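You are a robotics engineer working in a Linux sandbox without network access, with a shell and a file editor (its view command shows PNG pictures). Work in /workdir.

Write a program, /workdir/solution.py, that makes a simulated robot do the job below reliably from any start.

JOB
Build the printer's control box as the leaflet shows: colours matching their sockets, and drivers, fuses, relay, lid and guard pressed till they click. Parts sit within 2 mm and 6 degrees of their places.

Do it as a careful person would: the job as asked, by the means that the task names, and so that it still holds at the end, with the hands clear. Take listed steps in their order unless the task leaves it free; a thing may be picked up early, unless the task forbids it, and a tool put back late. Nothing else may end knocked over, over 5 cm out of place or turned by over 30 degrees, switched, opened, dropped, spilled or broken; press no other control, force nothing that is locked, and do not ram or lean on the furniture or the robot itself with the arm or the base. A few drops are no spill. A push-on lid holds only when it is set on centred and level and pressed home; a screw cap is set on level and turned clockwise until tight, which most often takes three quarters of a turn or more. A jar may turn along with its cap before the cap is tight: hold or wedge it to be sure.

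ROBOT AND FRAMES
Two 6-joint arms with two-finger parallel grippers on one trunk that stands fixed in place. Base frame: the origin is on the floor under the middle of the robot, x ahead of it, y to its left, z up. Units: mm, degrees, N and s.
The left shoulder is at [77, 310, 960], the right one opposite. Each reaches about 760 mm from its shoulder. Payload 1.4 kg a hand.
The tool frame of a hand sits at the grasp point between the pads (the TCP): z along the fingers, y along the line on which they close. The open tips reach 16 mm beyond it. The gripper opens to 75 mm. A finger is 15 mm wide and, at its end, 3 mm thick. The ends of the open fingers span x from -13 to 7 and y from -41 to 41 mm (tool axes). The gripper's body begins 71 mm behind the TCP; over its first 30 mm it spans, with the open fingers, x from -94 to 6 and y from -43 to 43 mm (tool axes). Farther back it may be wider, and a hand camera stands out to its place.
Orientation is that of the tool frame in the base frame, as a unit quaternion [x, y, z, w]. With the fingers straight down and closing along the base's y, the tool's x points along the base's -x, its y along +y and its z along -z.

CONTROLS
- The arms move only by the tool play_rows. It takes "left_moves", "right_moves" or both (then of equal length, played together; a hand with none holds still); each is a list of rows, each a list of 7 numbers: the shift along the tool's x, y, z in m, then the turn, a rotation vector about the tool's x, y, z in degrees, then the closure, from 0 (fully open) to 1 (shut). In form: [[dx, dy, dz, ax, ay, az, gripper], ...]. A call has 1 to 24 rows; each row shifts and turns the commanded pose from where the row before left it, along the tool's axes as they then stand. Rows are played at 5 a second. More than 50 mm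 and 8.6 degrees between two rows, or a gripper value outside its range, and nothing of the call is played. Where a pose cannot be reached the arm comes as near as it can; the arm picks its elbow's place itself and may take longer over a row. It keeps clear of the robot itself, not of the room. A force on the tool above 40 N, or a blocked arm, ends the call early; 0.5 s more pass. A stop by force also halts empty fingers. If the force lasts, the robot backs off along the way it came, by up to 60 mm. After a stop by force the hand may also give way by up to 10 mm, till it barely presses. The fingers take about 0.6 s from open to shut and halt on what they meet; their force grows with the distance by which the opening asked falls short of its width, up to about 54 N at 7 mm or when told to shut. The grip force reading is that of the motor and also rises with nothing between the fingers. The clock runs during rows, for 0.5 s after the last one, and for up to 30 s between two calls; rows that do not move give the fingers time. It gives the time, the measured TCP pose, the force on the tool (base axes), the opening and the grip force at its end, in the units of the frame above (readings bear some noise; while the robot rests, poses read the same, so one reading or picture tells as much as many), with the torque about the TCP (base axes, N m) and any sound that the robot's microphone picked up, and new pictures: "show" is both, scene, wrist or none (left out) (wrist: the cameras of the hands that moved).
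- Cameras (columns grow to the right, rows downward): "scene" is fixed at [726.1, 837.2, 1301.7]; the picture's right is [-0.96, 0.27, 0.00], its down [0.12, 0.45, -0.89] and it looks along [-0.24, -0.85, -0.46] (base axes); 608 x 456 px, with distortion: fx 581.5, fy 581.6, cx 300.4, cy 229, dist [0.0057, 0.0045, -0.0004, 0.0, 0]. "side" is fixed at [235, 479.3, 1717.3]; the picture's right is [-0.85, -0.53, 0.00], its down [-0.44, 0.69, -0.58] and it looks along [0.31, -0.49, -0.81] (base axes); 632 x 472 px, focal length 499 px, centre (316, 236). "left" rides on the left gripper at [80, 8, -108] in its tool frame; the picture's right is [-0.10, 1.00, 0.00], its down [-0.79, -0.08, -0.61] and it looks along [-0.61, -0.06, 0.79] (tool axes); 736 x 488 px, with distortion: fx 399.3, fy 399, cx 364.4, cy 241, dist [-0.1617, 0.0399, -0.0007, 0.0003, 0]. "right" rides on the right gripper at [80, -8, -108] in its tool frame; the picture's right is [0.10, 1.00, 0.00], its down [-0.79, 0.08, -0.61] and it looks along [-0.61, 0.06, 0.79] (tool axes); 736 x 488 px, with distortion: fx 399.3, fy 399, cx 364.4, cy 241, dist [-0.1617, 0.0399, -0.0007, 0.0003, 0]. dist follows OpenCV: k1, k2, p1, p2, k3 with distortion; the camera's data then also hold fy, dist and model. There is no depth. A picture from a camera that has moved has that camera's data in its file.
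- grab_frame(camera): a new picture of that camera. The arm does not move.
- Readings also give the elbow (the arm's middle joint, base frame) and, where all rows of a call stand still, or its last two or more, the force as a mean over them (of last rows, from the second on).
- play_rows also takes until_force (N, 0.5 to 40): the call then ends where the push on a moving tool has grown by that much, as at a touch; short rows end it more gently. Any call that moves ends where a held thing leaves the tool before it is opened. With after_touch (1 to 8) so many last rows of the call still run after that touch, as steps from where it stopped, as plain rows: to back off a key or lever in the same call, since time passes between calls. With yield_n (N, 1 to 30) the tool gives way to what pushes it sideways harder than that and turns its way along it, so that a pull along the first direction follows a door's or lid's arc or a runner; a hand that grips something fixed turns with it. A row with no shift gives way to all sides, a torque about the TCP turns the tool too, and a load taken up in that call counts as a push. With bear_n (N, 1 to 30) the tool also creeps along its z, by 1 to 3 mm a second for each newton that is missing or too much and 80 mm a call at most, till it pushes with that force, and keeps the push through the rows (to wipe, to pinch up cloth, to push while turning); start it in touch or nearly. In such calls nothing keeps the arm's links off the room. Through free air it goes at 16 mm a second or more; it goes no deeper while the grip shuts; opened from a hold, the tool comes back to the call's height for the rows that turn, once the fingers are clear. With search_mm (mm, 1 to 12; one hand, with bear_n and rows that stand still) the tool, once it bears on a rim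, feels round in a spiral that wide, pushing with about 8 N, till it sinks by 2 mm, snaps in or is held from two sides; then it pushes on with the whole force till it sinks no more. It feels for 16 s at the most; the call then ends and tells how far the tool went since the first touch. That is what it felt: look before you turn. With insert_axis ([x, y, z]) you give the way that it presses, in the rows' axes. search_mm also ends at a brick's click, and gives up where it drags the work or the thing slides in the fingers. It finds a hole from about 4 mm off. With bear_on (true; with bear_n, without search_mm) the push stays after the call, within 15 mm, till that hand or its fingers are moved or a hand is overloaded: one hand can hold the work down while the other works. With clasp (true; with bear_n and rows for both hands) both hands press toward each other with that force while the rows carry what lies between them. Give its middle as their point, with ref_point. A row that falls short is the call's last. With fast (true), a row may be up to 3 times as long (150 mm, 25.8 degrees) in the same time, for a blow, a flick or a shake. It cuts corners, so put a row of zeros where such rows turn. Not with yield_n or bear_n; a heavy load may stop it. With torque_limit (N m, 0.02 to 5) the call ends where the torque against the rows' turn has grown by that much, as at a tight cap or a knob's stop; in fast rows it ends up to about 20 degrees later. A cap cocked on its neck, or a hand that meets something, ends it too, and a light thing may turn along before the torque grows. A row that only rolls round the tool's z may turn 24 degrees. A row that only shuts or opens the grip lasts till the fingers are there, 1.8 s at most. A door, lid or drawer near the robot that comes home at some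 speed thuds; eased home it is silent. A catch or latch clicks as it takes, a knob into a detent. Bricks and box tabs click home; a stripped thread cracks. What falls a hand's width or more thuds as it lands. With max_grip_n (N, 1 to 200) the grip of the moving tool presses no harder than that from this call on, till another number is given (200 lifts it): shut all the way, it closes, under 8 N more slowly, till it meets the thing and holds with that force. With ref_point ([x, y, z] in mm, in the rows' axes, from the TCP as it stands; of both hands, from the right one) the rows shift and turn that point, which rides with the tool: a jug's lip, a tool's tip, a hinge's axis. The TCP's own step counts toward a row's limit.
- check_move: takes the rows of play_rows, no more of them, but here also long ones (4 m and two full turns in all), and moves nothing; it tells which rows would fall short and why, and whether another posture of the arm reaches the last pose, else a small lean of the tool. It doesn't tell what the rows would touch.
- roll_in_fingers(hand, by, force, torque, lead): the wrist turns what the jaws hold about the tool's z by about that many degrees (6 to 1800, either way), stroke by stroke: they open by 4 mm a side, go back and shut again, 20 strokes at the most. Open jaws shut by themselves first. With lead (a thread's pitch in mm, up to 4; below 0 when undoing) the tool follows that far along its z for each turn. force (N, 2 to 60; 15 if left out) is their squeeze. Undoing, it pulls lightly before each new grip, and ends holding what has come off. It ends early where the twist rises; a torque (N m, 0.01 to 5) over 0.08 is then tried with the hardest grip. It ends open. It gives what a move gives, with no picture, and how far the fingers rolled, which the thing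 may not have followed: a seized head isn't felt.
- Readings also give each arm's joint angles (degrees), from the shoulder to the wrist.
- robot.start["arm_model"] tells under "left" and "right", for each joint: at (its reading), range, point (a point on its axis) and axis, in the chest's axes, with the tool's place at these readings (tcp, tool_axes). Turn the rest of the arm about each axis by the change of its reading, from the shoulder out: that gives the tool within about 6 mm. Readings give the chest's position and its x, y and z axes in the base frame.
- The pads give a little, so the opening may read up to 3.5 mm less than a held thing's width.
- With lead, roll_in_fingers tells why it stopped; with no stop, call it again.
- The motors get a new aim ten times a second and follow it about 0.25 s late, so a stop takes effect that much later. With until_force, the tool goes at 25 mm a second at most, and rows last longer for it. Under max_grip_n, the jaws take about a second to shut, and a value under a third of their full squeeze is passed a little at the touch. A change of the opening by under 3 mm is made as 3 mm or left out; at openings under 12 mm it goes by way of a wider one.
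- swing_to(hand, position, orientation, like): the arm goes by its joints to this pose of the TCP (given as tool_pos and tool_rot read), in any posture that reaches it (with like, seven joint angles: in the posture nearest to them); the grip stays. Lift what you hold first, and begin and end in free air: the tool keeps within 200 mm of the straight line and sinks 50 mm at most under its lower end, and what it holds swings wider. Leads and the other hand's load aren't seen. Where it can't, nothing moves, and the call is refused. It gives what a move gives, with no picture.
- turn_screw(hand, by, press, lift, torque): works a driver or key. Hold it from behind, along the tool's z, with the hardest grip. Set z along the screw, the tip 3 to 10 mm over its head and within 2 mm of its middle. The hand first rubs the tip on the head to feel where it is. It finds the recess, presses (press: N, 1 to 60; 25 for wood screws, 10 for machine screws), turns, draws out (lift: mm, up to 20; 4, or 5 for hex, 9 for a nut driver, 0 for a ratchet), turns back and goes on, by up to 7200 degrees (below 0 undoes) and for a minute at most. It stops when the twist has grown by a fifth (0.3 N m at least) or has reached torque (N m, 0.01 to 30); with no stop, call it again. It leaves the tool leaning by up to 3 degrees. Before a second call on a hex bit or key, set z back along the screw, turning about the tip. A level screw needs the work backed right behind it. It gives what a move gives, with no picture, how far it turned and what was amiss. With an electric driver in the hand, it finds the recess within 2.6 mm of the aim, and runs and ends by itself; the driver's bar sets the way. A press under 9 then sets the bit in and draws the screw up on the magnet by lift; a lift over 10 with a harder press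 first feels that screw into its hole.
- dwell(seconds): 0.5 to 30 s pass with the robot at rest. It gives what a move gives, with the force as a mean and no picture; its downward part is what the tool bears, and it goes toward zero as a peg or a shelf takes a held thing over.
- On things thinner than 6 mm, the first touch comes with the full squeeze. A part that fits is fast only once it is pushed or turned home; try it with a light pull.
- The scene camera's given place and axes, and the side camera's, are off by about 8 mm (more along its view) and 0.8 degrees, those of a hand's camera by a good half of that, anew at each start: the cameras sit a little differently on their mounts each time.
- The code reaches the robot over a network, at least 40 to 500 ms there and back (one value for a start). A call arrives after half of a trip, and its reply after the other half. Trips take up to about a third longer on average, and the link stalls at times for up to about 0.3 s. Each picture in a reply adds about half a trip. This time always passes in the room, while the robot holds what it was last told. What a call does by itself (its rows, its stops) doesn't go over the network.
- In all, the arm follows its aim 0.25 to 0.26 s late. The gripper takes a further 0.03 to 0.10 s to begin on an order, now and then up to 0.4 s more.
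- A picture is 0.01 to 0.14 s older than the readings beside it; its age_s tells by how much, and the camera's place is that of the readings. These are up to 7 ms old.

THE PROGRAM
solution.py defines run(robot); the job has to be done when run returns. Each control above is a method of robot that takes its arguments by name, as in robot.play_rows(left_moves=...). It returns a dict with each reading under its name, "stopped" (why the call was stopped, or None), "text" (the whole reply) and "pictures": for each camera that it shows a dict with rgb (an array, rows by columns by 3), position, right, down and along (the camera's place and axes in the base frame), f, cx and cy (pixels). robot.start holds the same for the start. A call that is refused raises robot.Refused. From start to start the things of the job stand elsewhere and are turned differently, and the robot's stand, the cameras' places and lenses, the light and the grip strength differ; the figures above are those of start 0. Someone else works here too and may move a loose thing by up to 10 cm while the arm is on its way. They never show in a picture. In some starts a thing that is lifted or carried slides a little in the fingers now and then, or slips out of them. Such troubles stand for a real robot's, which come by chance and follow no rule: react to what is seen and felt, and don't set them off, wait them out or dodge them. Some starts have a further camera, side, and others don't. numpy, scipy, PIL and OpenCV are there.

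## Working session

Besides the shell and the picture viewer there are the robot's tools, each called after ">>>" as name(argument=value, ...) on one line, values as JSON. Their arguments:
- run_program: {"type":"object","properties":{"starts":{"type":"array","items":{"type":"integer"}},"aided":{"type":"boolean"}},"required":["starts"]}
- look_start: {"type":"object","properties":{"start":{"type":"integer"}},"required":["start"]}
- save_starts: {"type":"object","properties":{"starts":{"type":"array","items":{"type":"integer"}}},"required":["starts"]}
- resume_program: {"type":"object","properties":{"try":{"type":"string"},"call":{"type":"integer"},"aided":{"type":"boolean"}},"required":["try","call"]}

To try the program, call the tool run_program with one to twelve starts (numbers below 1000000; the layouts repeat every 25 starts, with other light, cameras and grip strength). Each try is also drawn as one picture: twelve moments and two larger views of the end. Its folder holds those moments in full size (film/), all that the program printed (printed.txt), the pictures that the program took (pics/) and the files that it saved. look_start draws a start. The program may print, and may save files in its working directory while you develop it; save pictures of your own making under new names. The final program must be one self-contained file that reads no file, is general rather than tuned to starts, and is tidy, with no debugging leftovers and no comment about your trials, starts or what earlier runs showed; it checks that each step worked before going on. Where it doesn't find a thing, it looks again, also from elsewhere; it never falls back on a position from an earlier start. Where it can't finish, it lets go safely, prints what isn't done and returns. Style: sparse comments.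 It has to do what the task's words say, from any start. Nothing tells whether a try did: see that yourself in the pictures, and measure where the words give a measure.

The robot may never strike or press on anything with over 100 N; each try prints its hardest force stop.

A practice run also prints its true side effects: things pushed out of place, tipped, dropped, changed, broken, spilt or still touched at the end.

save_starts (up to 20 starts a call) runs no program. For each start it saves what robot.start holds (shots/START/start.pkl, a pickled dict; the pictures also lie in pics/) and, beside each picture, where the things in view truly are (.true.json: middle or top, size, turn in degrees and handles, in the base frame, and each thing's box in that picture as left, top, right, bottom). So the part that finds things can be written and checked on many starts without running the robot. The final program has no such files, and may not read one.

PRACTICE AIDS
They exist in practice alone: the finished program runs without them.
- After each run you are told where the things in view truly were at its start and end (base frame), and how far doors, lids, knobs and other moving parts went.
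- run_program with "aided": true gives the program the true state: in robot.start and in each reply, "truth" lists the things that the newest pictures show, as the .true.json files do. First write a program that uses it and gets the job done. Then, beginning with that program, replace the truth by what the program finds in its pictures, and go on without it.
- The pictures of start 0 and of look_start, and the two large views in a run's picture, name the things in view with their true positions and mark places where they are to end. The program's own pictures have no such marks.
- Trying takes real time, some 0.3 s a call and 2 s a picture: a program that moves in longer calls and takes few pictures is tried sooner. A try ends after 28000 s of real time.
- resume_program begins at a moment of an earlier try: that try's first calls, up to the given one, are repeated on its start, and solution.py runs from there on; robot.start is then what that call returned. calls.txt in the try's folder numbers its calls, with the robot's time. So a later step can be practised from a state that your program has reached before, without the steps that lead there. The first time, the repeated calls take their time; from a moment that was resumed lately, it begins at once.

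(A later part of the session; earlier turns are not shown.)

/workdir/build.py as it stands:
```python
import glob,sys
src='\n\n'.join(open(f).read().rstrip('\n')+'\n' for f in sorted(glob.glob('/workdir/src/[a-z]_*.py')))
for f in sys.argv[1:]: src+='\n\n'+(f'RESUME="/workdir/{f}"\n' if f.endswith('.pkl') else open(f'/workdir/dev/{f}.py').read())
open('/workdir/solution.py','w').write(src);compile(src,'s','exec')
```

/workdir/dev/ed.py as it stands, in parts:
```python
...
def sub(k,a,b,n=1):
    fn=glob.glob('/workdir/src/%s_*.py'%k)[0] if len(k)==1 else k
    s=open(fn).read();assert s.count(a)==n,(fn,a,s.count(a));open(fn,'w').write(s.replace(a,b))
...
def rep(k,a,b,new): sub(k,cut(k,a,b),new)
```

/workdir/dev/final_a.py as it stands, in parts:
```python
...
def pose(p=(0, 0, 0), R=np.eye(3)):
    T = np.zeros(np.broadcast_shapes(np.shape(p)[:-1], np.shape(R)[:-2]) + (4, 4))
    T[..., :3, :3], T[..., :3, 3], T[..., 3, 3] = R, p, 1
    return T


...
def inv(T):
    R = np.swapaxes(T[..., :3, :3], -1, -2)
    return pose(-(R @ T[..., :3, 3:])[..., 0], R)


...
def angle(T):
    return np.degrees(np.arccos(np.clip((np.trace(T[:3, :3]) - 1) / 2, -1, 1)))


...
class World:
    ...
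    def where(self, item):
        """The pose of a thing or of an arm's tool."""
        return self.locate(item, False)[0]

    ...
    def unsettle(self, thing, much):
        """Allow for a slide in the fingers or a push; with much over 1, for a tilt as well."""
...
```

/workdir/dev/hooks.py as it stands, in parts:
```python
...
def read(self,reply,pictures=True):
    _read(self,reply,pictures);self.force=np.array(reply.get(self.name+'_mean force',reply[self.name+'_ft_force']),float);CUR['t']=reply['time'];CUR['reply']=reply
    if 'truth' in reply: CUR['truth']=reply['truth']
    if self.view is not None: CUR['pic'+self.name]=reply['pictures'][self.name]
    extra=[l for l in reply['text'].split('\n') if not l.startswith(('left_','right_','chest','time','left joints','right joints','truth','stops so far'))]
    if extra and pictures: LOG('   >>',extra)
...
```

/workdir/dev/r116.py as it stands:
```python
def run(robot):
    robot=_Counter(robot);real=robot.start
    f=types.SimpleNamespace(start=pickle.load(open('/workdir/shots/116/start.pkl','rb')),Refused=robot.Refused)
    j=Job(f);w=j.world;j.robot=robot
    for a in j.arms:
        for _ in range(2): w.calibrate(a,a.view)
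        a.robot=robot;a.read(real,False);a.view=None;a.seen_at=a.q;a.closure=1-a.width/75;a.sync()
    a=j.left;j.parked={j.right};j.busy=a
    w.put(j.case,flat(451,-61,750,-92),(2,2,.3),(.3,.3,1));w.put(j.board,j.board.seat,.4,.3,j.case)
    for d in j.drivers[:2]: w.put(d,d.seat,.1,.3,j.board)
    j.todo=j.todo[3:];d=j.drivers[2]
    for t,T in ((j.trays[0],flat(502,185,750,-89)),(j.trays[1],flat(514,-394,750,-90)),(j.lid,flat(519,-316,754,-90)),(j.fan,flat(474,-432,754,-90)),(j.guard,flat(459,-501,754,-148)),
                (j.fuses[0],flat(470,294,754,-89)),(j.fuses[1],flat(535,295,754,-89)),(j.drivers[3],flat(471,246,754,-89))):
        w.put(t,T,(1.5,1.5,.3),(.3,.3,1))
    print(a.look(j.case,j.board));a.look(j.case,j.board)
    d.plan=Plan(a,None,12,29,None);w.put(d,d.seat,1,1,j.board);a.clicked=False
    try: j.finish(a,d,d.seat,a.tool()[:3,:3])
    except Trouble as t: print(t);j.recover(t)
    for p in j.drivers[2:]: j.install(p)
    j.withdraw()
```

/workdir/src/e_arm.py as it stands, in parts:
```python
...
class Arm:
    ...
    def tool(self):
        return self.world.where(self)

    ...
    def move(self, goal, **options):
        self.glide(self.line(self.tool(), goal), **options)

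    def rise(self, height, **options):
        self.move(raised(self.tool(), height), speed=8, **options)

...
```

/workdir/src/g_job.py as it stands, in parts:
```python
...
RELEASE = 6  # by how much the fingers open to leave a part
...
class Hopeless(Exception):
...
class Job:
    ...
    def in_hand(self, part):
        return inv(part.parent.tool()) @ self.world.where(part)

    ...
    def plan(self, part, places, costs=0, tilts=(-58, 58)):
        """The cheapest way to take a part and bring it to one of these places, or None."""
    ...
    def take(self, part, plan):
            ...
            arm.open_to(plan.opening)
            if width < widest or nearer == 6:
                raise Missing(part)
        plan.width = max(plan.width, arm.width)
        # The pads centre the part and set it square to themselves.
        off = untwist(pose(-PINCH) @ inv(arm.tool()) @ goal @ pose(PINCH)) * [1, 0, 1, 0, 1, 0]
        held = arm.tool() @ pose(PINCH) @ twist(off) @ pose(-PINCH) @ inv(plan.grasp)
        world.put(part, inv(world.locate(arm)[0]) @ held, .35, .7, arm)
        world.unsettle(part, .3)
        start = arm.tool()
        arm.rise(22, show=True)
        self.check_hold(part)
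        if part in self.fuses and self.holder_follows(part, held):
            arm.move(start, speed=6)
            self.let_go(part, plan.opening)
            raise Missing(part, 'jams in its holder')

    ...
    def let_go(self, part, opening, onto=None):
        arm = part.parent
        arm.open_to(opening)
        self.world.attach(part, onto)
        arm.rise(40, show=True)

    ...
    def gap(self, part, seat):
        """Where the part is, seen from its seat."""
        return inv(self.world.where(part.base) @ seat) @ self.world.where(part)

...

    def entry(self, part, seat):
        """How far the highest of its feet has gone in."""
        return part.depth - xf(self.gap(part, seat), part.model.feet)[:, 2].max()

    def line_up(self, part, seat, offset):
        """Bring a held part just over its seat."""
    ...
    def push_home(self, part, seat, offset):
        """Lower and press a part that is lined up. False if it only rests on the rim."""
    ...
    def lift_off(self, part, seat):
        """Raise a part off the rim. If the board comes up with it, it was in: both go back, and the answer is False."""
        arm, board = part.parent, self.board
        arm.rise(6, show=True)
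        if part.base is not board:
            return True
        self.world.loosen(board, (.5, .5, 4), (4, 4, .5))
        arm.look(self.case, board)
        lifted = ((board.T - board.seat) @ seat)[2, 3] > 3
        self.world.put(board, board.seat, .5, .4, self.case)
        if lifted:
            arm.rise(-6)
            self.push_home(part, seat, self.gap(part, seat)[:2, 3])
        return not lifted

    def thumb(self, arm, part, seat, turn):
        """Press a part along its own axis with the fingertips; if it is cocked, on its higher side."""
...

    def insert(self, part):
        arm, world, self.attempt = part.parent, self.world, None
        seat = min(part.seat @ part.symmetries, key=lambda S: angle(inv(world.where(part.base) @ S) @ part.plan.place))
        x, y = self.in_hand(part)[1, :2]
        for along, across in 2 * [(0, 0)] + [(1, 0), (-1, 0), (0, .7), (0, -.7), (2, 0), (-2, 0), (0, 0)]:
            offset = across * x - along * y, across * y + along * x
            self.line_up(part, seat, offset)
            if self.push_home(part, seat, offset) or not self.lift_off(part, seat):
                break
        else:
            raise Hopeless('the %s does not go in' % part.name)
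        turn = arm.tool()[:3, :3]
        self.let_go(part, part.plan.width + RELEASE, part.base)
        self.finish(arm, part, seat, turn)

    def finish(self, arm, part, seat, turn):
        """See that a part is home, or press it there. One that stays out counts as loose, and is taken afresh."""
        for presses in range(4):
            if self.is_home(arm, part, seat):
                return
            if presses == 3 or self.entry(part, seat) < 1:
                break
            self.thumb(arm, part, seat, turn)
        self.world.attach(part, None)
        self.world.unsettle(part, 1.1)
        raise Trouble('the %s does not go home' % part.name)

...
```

```bash
cd /workdir && cat src/d_world.py && cat src/f_find.py
```

```text
# ---------------------------------------------------------------- where everything is

TABLE, TRAY = 750., 754.
PINCH = np.array([-1., 0, 12])  # the spot between the pads that holds a part


class Thing:
    """T is the pose in the parent's frame: the room (None), an arm's camera or another thing.

    It looks the same after 1 / turns of a turn. A grip is a frame, whose y the fingers close along, a width and a cost.
    They may be raised by lift for room, and hold up to spare more than its width. They press it at span apart.
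    least is the score that a fit needs when the thing is searched for. lean is how its seat gives under a push.
    """

    def __init__(self, name, model, colour=None, turns=1, grips=(), least=.53, lift=2):
        self.name, self.model, self.colour, self.turns = name, model, colour, turns
        self.grips, self.least, self.lift = grips, least, lift
        self.symmetries = flat(0, 0, 0, np.arange(turns) * 360 / turns)
        self.T = self.parent = self.slot = self.base = self.seat = self.depth = self.clicks = self.plan = None
        self.lean, self.span, self.spare = np.eye(4), 4, 2.5

    def goes_on(self, base, seat, depth, clicks=True):
        """Its place on another thing, and how far above that it first touches."""
        self.base, self.seat, self.depth, self.clicks = base, seat, depth, clicks


class World:
    """A Kalman filter over the things' poses and each arm's errors.

    An arm's errors are four terms a joint (offset, gain, curve and a local wander), the play of the
    first joint and the camera's seat on its mount.
    """
    WANDER = np.array([.15, .1, .1, .12, .12, .12])
    ERRORS = np.r_[np.full(6, 2.5), np.full(6, 1.5), np.full(6, .6), WANDER, .1, 4, 4, 8, np.full(3, .006)]

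    def __init__(self, arms, things):
        self.arms, self.things, size = arms, things, 0
        for item in (*arms, *things):
            count = len(self.ERRORS) if item in arms else 6
            item.slot, size = np.arange(size, size + count), size + count
        self.x, self.P = np.zeros(size), np.zeros((size, size))
        for arm in arms:
            arm.world, arm.seen_at = self, arm.q
            self.P[arm.slot, arm.slot] = self.ERRORS ** 2
            self.x[arm.slot[24]] = .2

    @staticmethod
    def terms(arm, q):
        u = np.radians(q - [15, 55, 70, 50, 90, 0])
        one = np.ones_like(u)
        return np.concatenate([t[..., None] * np.eye(6) for t in (one, u, u * u, one)]
                              + [(one * np.eye(6)[0] * -arm.lash)[..., None]], -1)

    def error(self, arm, q):
        """True joint angles less their readings."""
        return self.terms(arm, q) @ self.x[arm.slot[:25]]

    def locate(self, item, camera=True):
        """Pose in the room, and its twist about the room's origin for a change of the state."""
        G = np.zeros((6, len(self.x)))
        if item is None:
            return np.eye(4), G
        if item in self.arms:
            q = item.q + self.error(item, item.q)
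            T = item.kin.tool(q)
            G[:, item.slot[:25]] = adjoint(T) @ item.kin.jacobian(q) @ self.terms(item, item.q)
            if camera:
                T = T @ item.mount @ twist(self.x[item.slot[25:]])
                G[:, item.slot[25:]] = adjoint(T)
            return T, G
        base, G = self.locate(item.parent)
        G[:, item.slot] += adjoint(base @ pose(item.T[:3, 3]))
        return base @ item.T, G

    def where(self, item):
        """The pose of a thing or of an arm's tool."""
        return self.locate(item, False)[0]

    def relative(self, arm, item):
        """Pose in the arm's camera, its twist for a change of the state, and that twist's covariance."""
        (C, Gc), (T, G) = self.locate(arm), self.locate(item, False)
        J = adjoint(inv(T)) @ (G - Gc)
        return inv(C) @ T, J, J @ self.P @ J.T + spread(.01, .005)

    def bottom(self, thing):
        """The lowest thing of its stack."""
        while thing.parent in self.things:
            thing = thing.parent
        return thing

    def known(self, thing):
        return self.bottom(thing).T is not None

    def stack(self, thing):
        return [t for t in self.things if self.bottom(t) is self.bottom(thing)]

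    def put(self, thing, T, mm=(15, 15, .3), degrees=(.3, .3, 10), parent=None):
        thing.T, thing.parent = T, parent
        self.P[thing.slot], self.P[:, thing.slot] = 0, 0
        self.loosen(thing, mm, degrees, np.eye(3))

    def loosen(self, thing, mm, degrees, axes=None, about=None):
        """Let a thing have moved along and round these axes of its parent (the room's if left out)."""
        if axes is None:
            axes = self.locate(thing.parent)[0][:3, :3].T
        A = adjoint(pose(np.zeros(3) if about is None else about - thing.T[:3, 3], axes))
        self.P[np.ix_(thing.slot, thing.slot)] += A @ spread(np.array(mm), np.array(degrees)) @ A.T

    def attach(self, thing, parent):
        (T, G), (base, Gb) = self.locate(thing), self.locate(parent)
        thing.T, thing.parent = inv(base) @ T, parent
        A = np.eye(len(self.x))
        A[thing.slot] = adjoint(inv(base @ pose(thing.T[:3, 3]))) @ (G - Gb)
        self.P = A @ self.P @ A.T

    def age(self, arm):
        """The wander is forgotten as the joints move on."""
        keep = np.exp(-np.abs(arm.q - arm.seen_at) / [1.5, 8, 8, 8, 8, 8] - .02)
        i, arm.seen_at = arm.slot[18:24], arm.q
        self.x[i] *= keep
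        self.P[i] *= keep[:, None]
        self.P[:, i] *= keep
        self.P[i, i] += self.WANDER ** 2 * (1 - keep ** 2)
        self.P[arm.slot[:6], arm.slot[:6]] += .05 ** 2 * (1 - keep)

    def strain(self, arm, force):
        """Under a load the joints give by more than they read."""
        i = arm.slot[18:24]
        self.P[i, i] += (force * np.array([.01, .02, .02, .03, .03, .02])) ** 2

    def learn(self, arm, item, fit):
        T, J, S = self.relative(arm, item)
        sight = np.r_[T[:3, 3] @ T[:3, :3], 0, 0, 0]
        size = 60 if item is arm else item.model.half.max()
        floor = spread(.03, 8 / size) + np.outer(sight, sight) * (.12 / size) ** 2 + S * .04 ** 2
        if item is not arm and item.colour == SLATE:
            floor += spread(np.array([1, 1, 4]), np.array([1, 1, .3]))
        damp = np.linalg.inv(np.eye(6) + fit.H @ floor)
        H, prior = damp @ fit.H, np.linalg.inv(S)
        after = np.linalg.inv(H + prior)
        gain = self.P @ J.T @ prior
        step = gain @ after @ damp @ (fit.H + prior) @ untwist(inv(T) @ fit.T)
        self.P -= gain @ (S - after) @ gain.T
        self.advance(step)

    def level(self, thing, z):
        """Learn the height of a thing."""
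        i = thing.slot[2]
        gain = self.P[:, i] / (self.P[i, i] + .4 ** 2)
        self.P -= np.outer(gain, self.P[i])
        self.advance(gain * (z - thing.T[2, 3]))

    def advance(self, step):
        self.P = (self.P + self.P.T) / 2
        for a in self.arms:
            self.x[a.slot] += step[a.slot]
        for thing in self.things:
            if thing.T is not None:
                d = step[thing.slot]
                thing.T = pose(thing.T[:3, 3] + d[:3], rot(d[3:]) @ thing.T[:3, :3])

    def screens(self, arm, but=()):
        """What may hide a thing, in the camera's frame."""
        back = inv(self.locate(arm)[0])
        return ([(a.shape(), back @ self.where(a)) for a in self.arms]
                + [(t.model, back @ self.where(t)) for t in self.things
                   if t not in but and self.known(t) and t.colour != SLATE])

    def unsettle(self, thing, much):
        """Allow for a slide in the fingers or a push; with much over 1, for a tilt as well."""
        thing = self.bottom(thing)
        if thing.parent in self.arms:
            tool = inv(self.locate(thing.parent)[0]) @ self.where(thing.parent)
            self.loosen(thing, np.array([2, .3, 2]) * much, np.array([.8, 3, .8]) * much, tool[:3, :3], xf(tool, PINCH))
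        else:
            level = much if much > 1 else 0
            self.loosen(thing, (2 * much, 2 * much, level), (level, level, 2 * much))

    def track(self, arm, view, thing, widen=True):
        """Fit a thing where it is expected. True if it is there, False if not, None if it is out of sight."""
        stack, model = self.stack(thing), copy.copy(thing.model)
        model.mates = [(t.model, inv(self.where(thing)) @ self.where(t)) for t in stack if t is not thing]
        others, before, found = self.screens(arm, stack), self.P, []
        least = (.48 if thing.colour in (None, SLATE) else .4) + .07 * (not widen)
        view = view.even if thing.colour == SLATE else view
        for much in (0, 1, 3) if widen else (0,):
            self.P = before.copy()
            self.unsettle(thing, much)
            T, _, S = self.relative(arm, thing)
            fit = match(view, model, T, S, others)
            if fit is None or fit.seen < min(1.6 * model.half.max(), 60):
                break
            off_colour = fit.score < .6 and agreement(view, model, fit.T, others, {thing.colour} - {SLATE}) < .45
            score = fit.score - .005 * max(0, fit.surprise - 20) - .18 * off_colour
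            leap = .3 * much + .5 * bool(much and thing.parent in self.arms)
            found.append((score - leap / np.sqrt(min(fit.seen, 150)), score - .02 * much, fit, self.P))
            if found[-1][0] > .56 or much and found[0][0] > max(found[-1][0], least + .03):
                break
        self.P = before
        if not found:
            return None
        _, score, fit, P = max(found, key=lambda f: f[0])
        if score < least:
            return False
        self.P = P
        self.learn(arm, thing, fit)
        return True

    def calibrate(self, arm, view):
        """Find the camera's seat from the outline of the fingers."""
        T, _, S = self.relative(arm, arm)
        fit = match(view, finger_outline(arm.width), T, S, ())
        if fit is None or fit.score < .5:
            return False
        self.learn(arm, arm, fit)
        return True


class Terrain:
    """A height map of the known things; beyond the trays low clutter is assumed."""
    CORNER, SHAPE = np.array([0, -900]), (1800, 900)

    def __init__(self, world, trays, without=(), clutter=30):
        self.height = np.full(self.SHAPE, TABLE + clutter, np.float32)
        things = [(t, world.where(t)) for t in world.things if world.known(t)]
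        clear = np.vstack([xf(T, t.model.corners * 1.1) for t, T in things if t in trays] + [np.empty((0, 3))])
        if len(clear):
            self.paint(np.vstack([clear, clear * [0, 1, 1]]), TABLE)
        for t, T in things:
            if t.parent is None and t not in trays:
                self.paint(disc(*xf(T, t.model.centre)[:2], np.linalg.norm(t.model.half[:2]) + 45), TABLE)
        solids = [xf(T, s[0]) for t, T in things if t not in without and world.bottom(t).parent is None
                  for s in t.model.solids]
        for P in sorted(solids, key=lambda P: P[:, 2].max()):
            self.paint(P, P[:, 2].max())
        self.height = cv2.dilate(self.height, np.ones((3, 3), np.uint8))

    def paint(self, P, z):
        cv2.fillConvexPoly(self.height, cv2.convexHull(np.int32(np.rint(P[:, :2] - self.CORNER))), float(z))

    def under(self, P):
        i = np.clip(np.rint(np.nan_to_num(P[..., :2]) - self.CORNER), 0, np.array(self.SHAPE[::-1]) - 1).astype(int)
        return self.height[i[..., 1], i[..., 0]]

    def room(self, T, points):
        """The least height of these points over the map, for each pose."""
        P = xf(T, points)
        return (P[..., 2] - self.under(P)).min(-1)
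# ---------------------------------------------------------------- finding things

def resting_turns(model):
    """Rotations at which a thing lies still: on its feet and, if it is small, on any broad face of its hull."""
    if model.half.max() > 15:
        return [np.eye(3)]
    planes = np.unique(ConvexHull(model.corners).equations.round(3), axis=0)
    heights = planes[:, :3] @ model.centre + planes[:, 3]
    feet = model.centre - planes[:, :3] * heights[:, None]
    steady = (feet @ planes[:, :3].T + planes[:, 3] < .02).all(1)
    return [Rotation.align_vectors(-UP, n)[0].as_matrix() for n in planes[steady, :3]]


def apart(thing, A, B):
    """The angle between two poses of a thing, given its symmetry."""
    return min(angle(inv(A) @ B @ S) for S in thing.symmetries)


class Finder:
    AREA = np.stack(np.mgrid[200:720, -720:680], -1).astype(np.float32)

    def __init__(self, world, trays):
        self.world, self.trays, self.lenience = world, trays, 0

    def floor(self, point, trays=None):
        """The height of the table or tray under a point."""
        on = any((np.abs(xf(inv(self.world.where(t)), point)[:2]) < t.model.half[:2]).all()
                 for t in trays or self.trays if t.T is not None)
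        return TRAY if on else TABLE

    def ground(self, thing, point):
        """The height at which a thing lies about a point, and how uneven it is there; it may have fallen on others."""
        if thing.plan is None:
            return self.floor(point), 0
        radius = np.linalg.norm(thing.model.half[:2])
        around = point[:2] + np.vstack([disc(0, 0, share * radius, 16) for share in (.3, .7, 1.1)])
        heights = Terrain(self.world, self.trays, self.world.stack(thing), 0).under(around)
        return np.median(heights[:32]), np.ptp(heights) * (np.ptp(heights) > 2)

    @staticmethod
    def lay(model, point, R, floor):
        """The pose of a model that rests at this turn with its middle over the point."""
        low = ((model.corners - model.centre) @ R[2]).min()
        return pose(np.r_[point[:2], floor - low] - R @ model.centre, R)

    def tipped(self, model, T, floor):
        """The pose in which a model comes to rest from T: on its nearest face."""
        normal = max((R[2] for R in resting_turns(model)), key=lambda n: n @ T[2, :3])
        R = Rotation.align_vectors(UP, T[:3, :3] @ normal)[0].as_matrix() @ T[:3, :3]
        return self.lay(model, xf(T, model.centre), R, floor)

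    def settle(self, thing, T, ground, mm=3, degrees=3):
        """Expect a thing to rest near T."""
        (floor, uneven), size = ground, thing.model.half.max()
        unsure = (3 if floor < TRAY and any(t.T is None for t in self.trays) else .4) + min(uneven / 2, 8)
        level = (2 if size < 15 else .3) + min(20 * uneven / size, 15)
        self.world.put(thing, self.tipped(thing.model, T, floor), (mm, mm, unsure), (level, level, degrees))

    def unhidden(self, arm, view, thing=None):
        """Which pixels show neither a hand nor a known thing; with a thing given, nor a known one of its colour."""
        mask, screens = np.ones_like(view.valid, np.uint8), self.world.screens(arm)
        up = self.world.locate(arm)[0][2, :3]
        solids = [(xf(T, P), colour, k < 2) for k, (model, T) in enumerate(screens) for P, colour, _ in model.solids]
        for P, colour, hand in sorted(solids, key=lambda s: (s[2], (s[0] @ up).max())):
            if P[:, 2].min() > 10:
                shows = thing is not None and not hand and colour != (thing.colour or thing.model.solids[0][1])
                cv2.fillConvexPoly(mask, cv2.convexHull(np.int32(view.pixel(P))), int(shows))
        return cv2.erode(mask * view.valid, np.ones((9, 9), np.uint8))

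    def from_above(self, arm, view, mask, z, step=1):
        """The picture laid out on a level plane: its points, their colours and which of them the mask shows."""
        points = np.insert(self.AREA[::step, ::step], 2, z, 2)
        P = xf(inv(self.world.locate(arm)[0]), points)
        uv = np.float32(view.pixel(P))
        shown = cv2.remap(mask, uv[..., 0], uv[..., 1], cv2.INTER_NEAREST) > 0
        return points, view.colours(uv), shown & (P[..., 2] > 20)

    def find_tray(self, arm, view, tray):
        """Look for a rectangle of the tray's size that is less yellow than the table."""
        points, colours, shown = self.from_above(arm, view.even, self.unhidden(arm, view), TABLE + 6, 2)
        tint = cv2.GaussianBlur(colours[..., 2], (0, 0), 1.5)
        slope = np.stack(np.gradient(tint))
        size = np.linalg.norm(slope, axis=0)
        slope *= shown * size / (size ** 2 + 4) * (size < 25)
        for other in self.trays:
            if other.T is not None:
                slope *= (np.abs(xf(inv(self.world.where(other)), points)[..., :2]) > other.model.half[:2] + 15).any(-1)
        best = 0, None
        for yaw in np.arange(0, 180, 2.5):
            box = np.zeros((220, 220), np.float32)
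            cv2.fillConvexPoly(box, np.int32(rect(0, 0, 165, 100) @ spin(2, yaw)[1::-1, :2].T + 110.5), 1)
            score = sum(cv2.filter2D(s, -1, k, borderType=cv2.BORDER_CONSTANT) for s, k in zip(slope, np.gradient(box)))
            if score.max() / 530 > best[0]:
                best = score.max() / 530, flat(*points.reshape(-1, 3)[score.argmax(), :2], TABLE, yaw)
        if best[0] > .45:
            self.world.put(tray, best[1], (8, 8, .3), (.2, .2, 2))
            if self.world.track(arm, view, tray, False):
                for thing in self.world.things:
                    if thing.T is not None and thing not in self.trays and self.floor(thing.T[:3, 3], [tray]) > TABLE:
                        self.world.level(thing, self.lay(thing.model, thing.T[:3, 3], thing.T[:3, :3], TRAY)[2, 3])
                return True
            tray.T = None
        return False

    def spots(self, arm, view, thing):
        """Points on the table at which the picture may show the thing, the likeliest first."""
        top = max(self.world.stack(thing), key=lambda t: (t.colour == ORANGE, t.colour == GREEN, t is thing))
        fallen = thing.plan is not None and self.lenience > 0
        mask = self.unhidden(arm, view, top if fallen else None)
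        points = (self.blobs if top.colour else self.patterns)(arm, view, mask, top)
        if fallen:
            eye, terrain = self.world.locate(arm)[0][:3, 3], Terrain(self.world, self.trays, (), 0)
            lifts = np.arange(60., -1, -2)
            paths = [p + np.outer(lifts, eye - p) / (eye - p)[2] for p in points]
            points = [P[np.argmax((TRAY + lifts <= terrain.under(P)) | (lifts == 0))] for P in paths]
        front = min((self.world.where(t)[0, 3] - 150 for t in self.trays if t.T is not None), default=200)
        return [p for p in points if front < p[0] < 700 and abs(p[1]) < 680]

    def blobs(self, arm, view, mask, thing):
        mask, half = mask * (likeness(view.soft, thing.colour) > .5), thing.model.half
        mask = cv2.morphologyEx(mask, cv2.MORPH_CLOSE, np.ones((5, 5), np.uint8))
        stats, centres = (a[1:] for a in cv2.connectedComponentsWithStats(mask)[2:])
        C, rays = self.world.locate(arm)[0], view.ray(centres)
        ranges = (C[2, 3] - TRAY - half[2]) / np.maximum(-rays @ C[2, :3], .05)
        points = xf(C, rays * ranges[:, None])
        share = stats[:, 4] * (ranges / view.f) ** 2 * rays[:, 2] ** 3 / (4 * np.sort(half)[1:].prod())
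        ok = (share > .12) & (share < 1.7)
        return points[ok][np.argsort(np.abs(np.log(share[ok] / .7)))]

    def patterns(self, arm, view, mask, thing):
        model = thing.model
        points, colours, shown = self.from_above(arm, view, mask, TRAY - 1 + 2 * model.half[2])
        light, score = np.sqrt(np.maximum(colours.mean(2), 0)), -1
        rays = unit(np.insert(np.stack(np.mgrid[-24:25, -24:25], -1).reshape(-1, 2), 2, -2000, 1))
        for yaw in range(0, 90, 15):
            pattern = model.hits(flat(0, 0, -2000 - 2 * model.half[2], yaw), rays, ())[3].mean(1).reshape(49, 49)
            pattern = cv2.GaussianBlur(np.sqrt(pattern, dtype=np.float32), (0, 0), 1)
            score = np.maximum(score, cv2.matchTemplate(light, pattern, cv2.TM_CCOEFF_NORMED))
        score = np.pad(score, 24) * shown
        peaks = (score == cv2.dilate(score, np.ones((41, 41), np.uint8))) & (score > .58)
        return points[peaks][np.argsort(-score[peaks])][:3] - UP * model.half[2]

    def explain(self, arm, view, thing, point, ground):
        """Fits of a thing, with all that sits on it, at rest about a point; the best first, or none if that is poor."""
        world, stack = self.world, self.world.stack(thing)
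        C, others = world.locate(arm)[0], world.screens(arm, stack)
        thing.T = np.eye(4)
        model = thing.model if len(stack) == 1 else Model(
            [(xf(world.where(t), P), colour, weight) for t in stack for P, colour, weight in t.model.solids], 2)
        radius = view.f * np.linalg.norm(model.half) / np.linalg.norm(point - C[:3, 3])
        blur, step = 1 + int(radius / 50), 15 if radius < 40 else 10 if model.half[0] < 30 else 5
        turns = []
        for R, yaw in itertools.product(resting_turns(thing.model), np.arange(0, 360, step)):
            if all(apart(thing, pose(R=spin(2, yaw) @ R), pose(R=S)) > 2 for S in turns if thing.turns > 1):
                turns.append(spin(2, yaw) @ R)
        tries = [sweep(view, model, inv(C) @ self.lay(model, point, R, ground[0]), int(radius / 2) + 8, others, blur)
                 for R in turns]
        fits = []

        def weigh(guess, reaches=None):
            self.settle(thing, C @ guess, ground, 15, 10)
            T, _, S = world.relative(arm, thing)
            fit = (Fit(view, model, guess, T, np.linalg.inv(S), others, reaches) if reaches
                   else match(view, model, T, S, others))
            if fit and fit.seen:
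                fit.colours, fit.start = agreement(view, model, fit.T, others), thing.T
                fit.merit = (fit.score - .3) * fit.seen + 60 * fit.colours - .5 * fit.surprise
                fits.append(fit)
                fits.sort(key=lambda f: -f.merit)

        for _, guess in sorted(tries, key=lambda t: -t[0])[:12]:
            weigh(guess, (5 * blur, 3 * blur, 4, 2.5, 1.5))
        if radius > 60 and fits and .3 < fits[0].score < .6 and fits[0].colours > .5:
            for fit in fits[:6]:
                weigh(fit.T)
        if fits and thing.turns == 1:
            weigh(fits[0].T @ flat(0, 0, 0, 180), (2.5, 1.5))
        thing.T = None
        least, hues = (thing.least - self.lenience, .5) if len(stack) == 1 else (.41, .35)
        good = fits and fits[0].score >= least and fits[0].colours >= hues and fits[0].seen >= 2.5 * model.half.max()
        return fits if good else []

    def identify(self, arm, view, thing, point):
        """Put a thing where the picture shows it about a point, unless a missing look-alike fits better there.

        Returns by how much that pose leads other turns of it, or None if none fits.
        """
        ground = self.ground(thing, point)
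        fits = self.explain(arm, view, thing, point, ground)
        if not fits:
            return None
        best = fits[0]
        rivals = {t.model: t for t in self.world.things if t.T is None and t.model is not thing.model
                  and t.colour == thing.colour and np.abs(t.model.half - thing.model.half).max() < 3}
        if any(f.merit > best.merit for t in rivals.values() for f in self.explain(arm, view, t, point, ground)):
            return None
        self.settle(thing, best.start, ground, 15, 10)
        self.world.learn(arm, thing, best)
        return best.merit - max((f.merit for f in fits if apart(thing, f.T, best.T) > 30), default=0)
```

```bash
cd /workdir && cp -r src dev/src_051 && cat > /tmp/e1.py <<'EOF'
exec(open('/workdir/dev/ed.py').read())
sub('g', """        world.unsettle(part, .3)
        start = arm.tool()
        arm.rise(22, show=True)
""", """        world.unsettle(part, .3)
        if self.at_seat(part):
            return
        start = arm.tool()
        arm.rise(22, show=True)
""")
sub('g', """    def entry(self, part, seat):
""", """    def at_seat(self, part):
        return part.base is not None and np.linalg.norm(self.gap(part, part.seat)[:3, 3]) < part.depth + 5

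    def entry(self, part, seat):
""")
sub('g', """        arm, board = part.parent, self.board
        arm.rise(6, show=True)
""", """        arm, board, start = part.parent, self.board, self.gap(part, seat)
        arm.rise(6, show=True)
""")
sub('g', """        if lifted:
            arm.rise(-6)
            self.push_home(part, seat, self.gap(part, seat)[:2, 3])
        return not lifted
""", """        if lifted:
            square = self.world.where(board) @ seat @ pose(start[:3, 3]) @ part.lean
            arm.move(square @ inv(self.in_hand(part)), speed=6)
            self.push_home(part, seat, self.gap(part, seat)[:2, 3])
        return not lifted
""")
rep('g', "    def insert(self, part):", "    def finish(self", '''    def work_in(self, part, seat):
        """Push a held part into its seat; where it meets the rim, try again, also a little to each side."""
        if self.at_seat(part) and not self.lift_off(part, seat):
            return
        x, y = self.in_hand(part)[1, :2]
        for along, across in 2 * [(0, 0)] + [(1, 0), (-1, 0), (0, .7), (0, -.7), (2, 0), (-2, 0), (0, 0)]:
            offset = across * x - along * y, across * y + along * x
            self.line_up(part, seat, offset)
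            if self.push_home(part, seat, offset) or not self.lift_off(part, seat):
                return
        raise Hopeless('the %s does not go in' % part.name)

    def insert(self, part):
        arm, world, self.attempt = part.parent, self.world, None
        seat = min(part.seat @ part.symmetries, key=lambda S: angle(inv(world.where(part.base) @ S) @ part.plan.place))
        self.work_in(part, seat)
        turn = arm.tool()[:3, :3]
        self.let_go(part, part.plan.width + RELEASE, part.base)
        self.finish(arm, part, seat, turn)

''')
EOF
cat dev/ed.py; python /tmp/e1.py && diff dev/src_051/g_job.py src/g_job.py; cat dev/hooks.py; cat runs/051_start116/printed.txt | head -80
```

```text
import glob
def sub(k,a,b,n=1):
    fn=glob.glob('/workdir/src/%s_*.py'%k)[0] if len(k)==1 else k
    s=open(fn).read();assert s.count(a)==n,(fn,a,s.count(a));open(fn,'w').write(s.replace(a,b))
def cut(k,a,b):
    fn=glob.glob('/workdir/src/%s_*.py'%k)[0];s=open(fn).read();i=s.index(a);j=s.index(b,i) if b else len(s);return s[i:j]
def rep(k,a,b,new): sub(k,cut(k,a,b),new)
369a370,371
>         if self.at_seat(part):
>             return
424a427,429
>     def at_seat(self, part):
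>         return part.base is not None and np.linalg.norm(self.gap(part, part.seat)[:3, 3]) < part.depth + 5
> 
500c505
<         arm, board = part.parent, self.board
---
>         arm, board, start = part.parent, self.board, self.gap(part, seat)
509c514,515
<             arm.rise(-6)
---
>             square = self.world.where(board) @ seat @ pose(start[:3, 3]) @ part.lean
>             arm.move(square @ inv(self.in_hand(part)), speed=6)
542,544c548,551
<     def insert(self, part):
<         arm, world, self.attempt = part.parent, self.world, None
<         seat = min(part.seat @ part.symmetries, key=lambda S: angle(inv(world.where(part.base) @ S) @ part.plan.place))
---
>     def work_in(self, part, seat):
>         """Push a held part into its seat; where it meets the rim, try again, also a little to each side."""
>         if self.at_seat(part) and not self.lift_off(part, seat):
>             return
550,552c557,563
<                 break
<         else:
<             raise Hopeless('the %s does not go in' % part.name)
---
>                 return
>         raise Hopeless('the %s does not go in' % part.name)
> 
>     def insert(self, part):
>         arm, world, self.attempt = part.parent, self.world, None
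>         seat = min(part.seat @ part.symmetries, key=lambda S: angle(inv(world.where(part.base) @ S) @ part.plan.place))
>         self.work_in(part, seat)
import pickle, time
np.set_printoptions(precision=2, suppress=True, linewidth=190)
LOOKS=[];VERB=[1];CUR={}
_match=match
def match(view,model,T,S,others):
    f=_match(view,model,T,S,others);CUR.setdefault('fits',[]).append(f);return f
_track=World.track
def track(self,arm,view,thing,widen=True):
    CUR['fits']=[];r=_track(self,arm,view,thing,widen)
    if widen or r is False and thing.colour!=SLATE: (CUR['log'].append if CUR.get('inlook') else lambda t:LOG('      +',t))('%s %s'%(thing.name,'-' if r is None else ('' if r else 'NO ')+'/'.join('%.2f,s%.0f'%(f.score,f.surprise) for f in CUR['fits'] if f is not None and f.seen)+' n%d'%CUR['fits'][0].seen))
    return r
World.track=track
_look=Arm.look
def look(self,*things,also=()):
    CUR['log']=[];CUR['inlook']=1;r=_look(self,*things,also=also);CUR['inlook']=0;w=self.world
    things=(*things,*[t.base for t in things if t.parent is self and t.base])
    items=[(t.model,w.relative(self,t)[0]) for t in (*things,*also) if w.known(t)]
    others=[s for s in w.screens(self) if not any(s[0] is m and np.allclose(s[1],T) for m,T in items)]
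    n=len(LOOKS);LOOKS.append(1)
    cv2.imwrite('look%03d.jpg'%n,draw(self.last,items,1.5,[40,20,824,532],others=others),[1,88])
    with open('looks.pkl','ab') as fh: pickle.dump(dict(n=n,hand=self.name,q=self.q,width=self.width,pic=CUR.get('pic'+self.name),x=w.x.copy(),P=w.P.astype('f4'),call=self.robot.__dict__.get('n',0),cam=w.locate(self)[0],tool=self.tool(),things={t.name:(w.where(t),getattr(t.parent,'name',None)) for t in w.things if w.known(t)}),fh)
    if VERB[0]: LOG('  look%03d'%n,self.name[0],'; '.join(CUR['log']))
    return r
Arm.look=look
_read=Arm.read
def read(self,reply,pictures=True):
    _read(self,reply,pictures);self.force=np.array(reply.get(self.name+'_mean force',reply[self.name+'_ft_force']),float);CUR['t']=reply['time'];CUR['reply']=reply
    if 'truth' in reply: CUR['truth']=reply['truth']
    if self.view is not None: CUR['pic'+self.name]=reply['pictures'][self.name]
    extra=[l for l in reply['text'].split('\n') if not l.startswith(('left_','right_','chest','time','left joints','right joints','truth','stops so far'))]
    if extra and pictures: LOG('   >>',extra)
Arm.read=read
_f=[]
def LOG(*a):
    with open('log.txt','a') as fh: print('%6.1f'%CUR.get('t',0),*a,file=fh)

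def err(A,B): return untwist(inv(A)@B)*[1,1,1,57.3,57.3,57.3]
def wrapm(cls,name,fn):
    old=getattr(cls,name)
    def new(self,*a,**k):
        t=CUR.get('t',0);c=time.process_time();r=old(self,*a,**k);CUR['dt']=CUR.get('t',0)-t;CUR['cpu']=time.process_time()-c;fn(self,r,*a,**k);return r
    setattr(cls,name,new)
_nudge=Arm.nudge
def nudge(self,dq):
    q=self.q;d=self.drag.copy();_nudge(self,dq);CUR['nn']=CUR.get('nn',0)+1
    with open('nudges.pkl','ab') as fh: pickle.dump((self.name,q,dq,self.q-q,d,self.force,CUR['nn']),fh)
Arm.nudge=nudge
def _cr(s,r,*a,**k): LOG('  creep',r,CUR.get('nn',0));CUR['nn']=0
wrapm(Arm,'creep',_cr)
def _pl(s,r,part,places,*a,**k):
    if sys._getframe(3).f_code.co_name=='rests': return
    if r is None: LOG('PLAN',part.name,None,len(places),'cpu %.1f'%CUR['cpu']);return
    A=s.world.where(part)@r.grasp;B=r.place@r.grasp;CUR['seat']=None
    LOG('PLAN',part.name,r.arm.name,'w',r.width,'tilt %.0f %.0f'%(tilt_of(A),tilt_of(B)),r.arm.solve(A).round(),r.arm.solve(B).round(),'to',r.place[:3,3].round(),'yaw %.0f up %.2f'%(heading(r.place),r.place[2,2]),'cpu %.1f'%CUR['cpu'])
wrapm(Job,'plan',_pl)
wrapm(Job,'take',lambda s,r,part,plan:LOG(' took',part.name,plan.arm.width,err(inv(plan.grasp),s.in_hand(part))))
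wrapm(Job,'set_down',lambda s,r,part:LOG(' set',part.name,err(part.plan.place,s.world.where(part))))
_gap=Job.gap
def gap(s,part,seat): CUR['gap']=(s,part,seat);return _gap(s,part,seat)
Job.gap=gap
def G(): return err(np.eye(4),_gap(*CUR['gap']))
wrapm(Job,'line_up',lambda s,r,part,seat,off:LOG(' lined',part.name,np.round(off,1),G()))
wrapm(Arm,'sink',lambda s,r,mm:LOG('  sink',G()[:3] if 'gap' in CUR else '',s.force))
wrapm(Arm,'press',lambda s,r,f,p,w:LOG('  press',f,'%.2f'%(G()[2]+GIVE*f),G()[:2],s.force))

import sys, types, io
class _Counter:
    def __init__(s,robot): s.r=robot;s.n=0;s.start=robot.start;s.Refused=robot.Refused
    def __getattr__(s,k):
        f=getattr(s.r,k)
        def g(**a): s.n+=1;return f(**a)
        return g
def save_state(job,tag):
    sys.modules[__name__]=types.SimpleNamespace(**globals())
    class P(pickle.Pickler):
        def persistent_id(s,o): return 'robot' if o is job.robot else 'view' if isinstance(o,View) else None
    with open('state_%03d_%s.pkl'%(job.robot.n,tag.replace(' ','')),'wb') as fh: P(fh).dump(job)
def load_state(fn,robot):
    class U(pickle.Unpickler):
        def persistent_load(s,p): return robot if p=='robot' else None
        def find_class(s,m,n): return globals()[n] if m.startswith('<') else super().find_class(m,n)
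    return U(open(fn,'rb')).load()

def _id(s,r,arm,view,thing,point):
    b=None;LOG('  ident',thing.name,point.round(),None if r is None else 'lead %.0f'%r,'' if b is None else '%.2f c%.2f n%d s%.0f'%(b.score,b.colours,b.seen,b.surprise),'' if thing.T is None else 'yaw %.0f up %s'%(heading(thing.T),thing.T[2,:3].round(1)),'cpu %.1f'%CUR['cpu'])
wrapm(Finder,'identify',_id)
wrapm(Finder,'find_tray',lambda s,r,a,v,t:r and LOG('  tray',t.T[:3,3].round(),round(heading(t.T))))
wrapm(Job,'is_home',lambda s,r,arm,part,seat:LOG('HOME' if r else 'NOT HOME',part.name,G()))
wrapm(Job,'search',lambda s,r,near:CUR['dt'] and LOG('SEARCHED %.0fs cpu %.0f'%(CUR['dt'],CUR['cpu'])))
_install=Job.install
def install(s,part): save_state(s,part.name);_install(s,part)
Job.install=install
_recover=Job.recover
def recover(s,t): LOG('TROUBLE',t);return _recover(s,t)
Job.recover=recover
_run=run
def run(robot):
    if not RESUME: _run(_Counter(robot));print('t',CUR['t']);return
    robot=_Counter(robot);robot.n=int(RESUME.split('state_')[1][:3]);job=refresh(load_state(RESUME,robot))
    def build(job):
        while job.todo: job.install(job.todo[0]);job.todo.pop(0)
    cls=Job;cls.build=build;cls.__init__=lambda *a:None;cls.__new__=lambda *a:job
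    if 'before' in globals(): before(job)
    _run(robot);print('t',CUR['t'])
def refresh(job):
    r=types.SimpleNamespace(start=pickle.load(open('/workdir/shots/0/start.pkl','rb')));new=Job(r)
    for a,b in zip(job.world.things,new.world.things):
        for k,v in vars(b).items():
            if k not in('T','parent','slot','base','plan'): setattr(a,k,v)
    for k,v in vars(new).items():
        if k not in vars(job): setattr(job,k,v)
    for a in job.arms:
        a.shapes={}
        for k,v in vars(new.left).items():
            if k not in vars(a): setattr(a,k,v)
    return job
RESUME=None
_sync0=Arm.sync
def _sync1(self,q=None):
    q0=self.q;t=CUR.get('t',0);_sync0(self,q)
    with open('syncs.pkl','ab') as fh: pickle.dump((self.name,q0,self.q-q0,q is None,CUR.get('t',0)-t),fh)
Arm.sync=_sync1
[True, True]
the driver 3 does not go home
Again with the driver 4: the driver 4 is not where it was.
Again with the driver 4: the driver 4 is not where it was.
Again with the driver 4: the driver 4 is not where it was.
Again with the driver 4: the driver 4 is not where it was.
```

```bash
cd /workdir && sed -i 's/for p in j.drivers\[2:\]: j.install(p)/j.install(d)/; s/flat(471,246,754,-89)/flat(443,258,754,-89)/' dev/r116.py && python build.py show hooks r116 && tail -5 solution.py
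```

```text
    d.plan=Plan(a,None,12,29,None);w.put(d,d.seat,1,1,j.board);a.clicked=False
    try: j.finish(a,d,d.seat,a.tool()[:3,:3])
    except Trouble as t: print(t);j.recover(t)
    j.install(d)
    j.withdraw()
```

>>> resume_program(try="048_start116", call=191)

```text
start 116: the program ran to its end; ended at 600 s after 37 calls; force stops 0; side effects: none; picture: runs/052_start116/film.png
truly, at the start (base frame, mm): controller case middle [531.0, -108.0, 761.0], turned 86.0 degrees; main board middle [509.0, 107.0, 765.0], turned -89.0 degrees; case fan middle [474.0, -432.0, 759.0], turned -90.0 degrees; stepper driver middle [471.0, 246.0, 765.0], turned -89.0 degrees; stepper driver middle [472.0, 204.0, 765.0], turned -89.0 degrees; stepper driver middle [536.0, 247.0, 765.0], turned -89.0 degrees; stepper driver middle [537.0, 205.0, 765.0], turned -89.0 degrees; blade fuse middle [470.0, 294.0, 764.0], turned -89.0 degrees; blade fuse middle [535.0, 295.0, 764.0], turned -89.0 degrees; relay middle [520.0, -408.0, 762.0], turned 55.0 degrees; case lid middle [519.0, -316.0, 781.0], turned -90.0 degrees; fan guard middle [459.0, -501.0, 758.0], turned -148.0 degrees; lid tray middle [514.0, -394.0, 754.0], turned -90.0 degrees; red lead middle [533.0, -620.0, 752.0]; board tray middle [502.0, 185.0, 755.0], turned -89.0 degrees; green lead middle [533.0, -688.0, 752.0]
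truly, at the end (base frame, mm): controller case middle [451.0, -61.0, 761.0], turned -92.0 degrees; main board middle [451.0, -61.0, 772.0], turned -92.0 degrees; case fan middle [474.0, -432.0, 759.0], turned -90.0 degrees; stepper driver middle [443.0, 258.0, 765.0], turned -90.0 degrees; stepper driver middle [472.0, -50.0, 776.0], turned -91.0 degrees; stepper driver middle [472.0, -74.0, 776.0], turned -92.0 degrees; stepper driver middle [473.0, -26.0, 776.0], turned -92.0 degrees; blade fuse middle [470.0, 294.0, 764.0], turned -89.0 degrees; blade fuse middle [535.0, 295.0, 764.0], turned -89.0 degrees; relay middle [520.0, -408.0, 762.0], turned 55.0 degrees; case lid middle [519.0, -316.0, 781.0], turned -90.0 degrees; fan guard middle [459.0, -501.0, 758.0], turned -148.0 degrees; lid tray middle [514.0, -394.0, 754.0], turned -90.0 degrees; board tray middle [502.0, 185.0, 755.0], turned -89.0 degrees; red lead middle [533.0, -620.0, 752.0]; battery cell middle [660.0, 390.0, 759.0], turned 0.0 degrees
truly, parts that move: brass insert slides from 0 (shut) to 3 (open) mm: 0 at the start, 0 to 0 on the way, 0 at the end
[True, True]
the driver 3 does not go home
```

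```bash
cd /workdir && cat runs/052_start116/log.txt; cat dev/lk.py
```

```text
 506.6   look000 l case 0.75,s14 n197; board 0.63,s3 n342
 508.7   look001 l case 0.76,s3 n196; board 0.63,s0 n341
 509.6   look002 l board 0.69,s0 n290; driver 3 0.77,s12 n153
 509.6 NOT HOME driver 3 [-0.01  0.64  5.36 24.79 -0.52  0.37]
 509.6 TROUBLE the driver 3 does not go home
 518.4   look003 l 
 523.2   look004 l 
 534.4   look005 r 
 540.1   look006 r 
 540.1   ident relay [ 520. -412.  765.] lead 26  yaw 117 up [ 1. -0. -0.] cpu 2.6
 540.1 SEARCHED 28s cpu 6
 540.1 PLAN driver 3 right w 15.2 tilt 37 8 [ 36.  36. 107.   6. 113.  27.] [29. 55. 67. 50. 94. 26.] to [470. -70. 765.] yaw -92 up 1.00 cpu 0.0
 548.8   look007 r driver 3 0.67,s1 n157
 552.6   look008 r driver 3 0.71,s1 n155
 556.3   look009 r driver 3 0.70,s0 n143
 560.6   creep True 2
 562.4  took driver 3 14.3 [ 0.   -0.04 -0.15  0.23 -0.    0.  ]
 564.6   look010 r case 0.66,s1 n290; board 0.58,s2 n367
 574.5   sink [-1.49  3.88  6.72] [ 1.79  0.87 -1.55]
 576.1   press 3 5.16 [-0.94  2.83] [1.38 0.44 5.86]
 577.7   press 7 4.65 [-1.1   2.66] [1.25 0.03 8.39]
 579.2   press 11 4.42 [-1.01  2.06] [ 0.46  0.01 13.34]
 580.8   press 15 3.89 [-0.96  2.03] [ 1.11 -0.42 17.81]
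 582.4   press 18 3.14 [-0.4   0.41] [ 1.37  0.27 21.46]
 584.0   press 21 2.28 [ 0.17 -0.42] [ 1.03 -0.36 23.27]
 585.5   press 24 1.85 [-0.07 -1.3 ] [ 1.85  0.2  26.81]
 587.1    >> ['heard: snap']
 587.1   press 27 -5.71 [ 0.4  -4.88] [ 1.79  0.02 28.  ]
 593.3   look011 r board 0.60,s5 n622; driver 3 0.65,s1 n163
 593.3 HOME driver 3 [ 0.18 -0.03 -0.    0.02 -0.17 -0.  ]
import sys,cv2,numpy as np,glob
exec(open('/workdir/dev/show.py').read())
d=glob.glob('/workdir/runs/%s*'%sys.argv[1])[0];ns=[int(a) for a in sys.argv[2].split(',')];mode=sys.argv[3] if len(sys.argv)>3 else 'f'
ims=[cv2.imread(f'{d}/look{n:03d}.jpg') for n in ns]
if mode=='c': sheet([i[250:700,340:840] for i in ims],3,'/workdir/v/a.png',label=ns)
else: sheet(ims,2 if len(ns)<5 else 3,'/workdir/v/a.png',.7 if len(ns)<5 else .5,label=ns)
```

```bash
cd /workdir && rm -f v/a.png && python dev/lk.py 052 2,9,10,11
```

```text
(no output)
```

View /workdir/v/a.png

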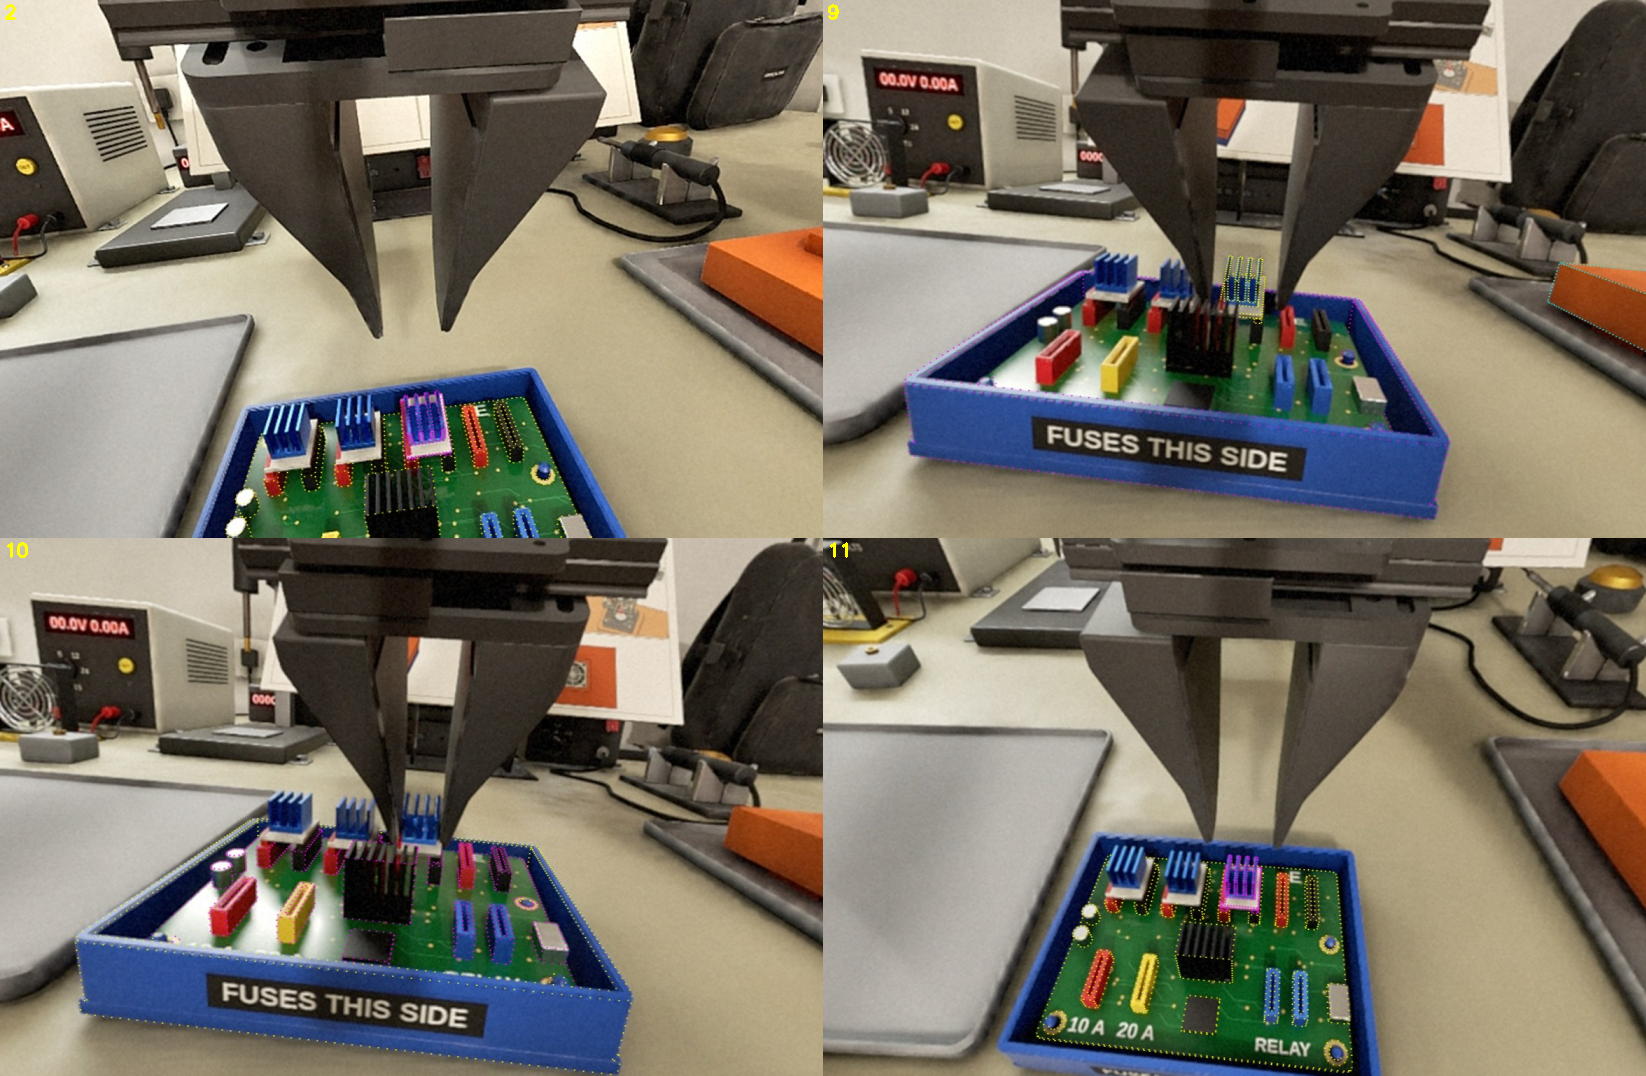

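```bash
cd /workdir && python build.py && awk 'length>120' solution.py; wc -l solution.py; grep -n "pickle\|open(\|imwrite\|truth\|LOG(" solution.py; python -m pyflakes solution.py 2>/dev/null | head; cp solution.py dev/final_b.py; md5sum solution.py
```

```text
1961 solution.py
1282:GIVE = .12  # mm that an arm sinks by its readings, but not in truth, for a newton
691bcb7a7b55f6759fc7727899dd9aa5  solution.py
```

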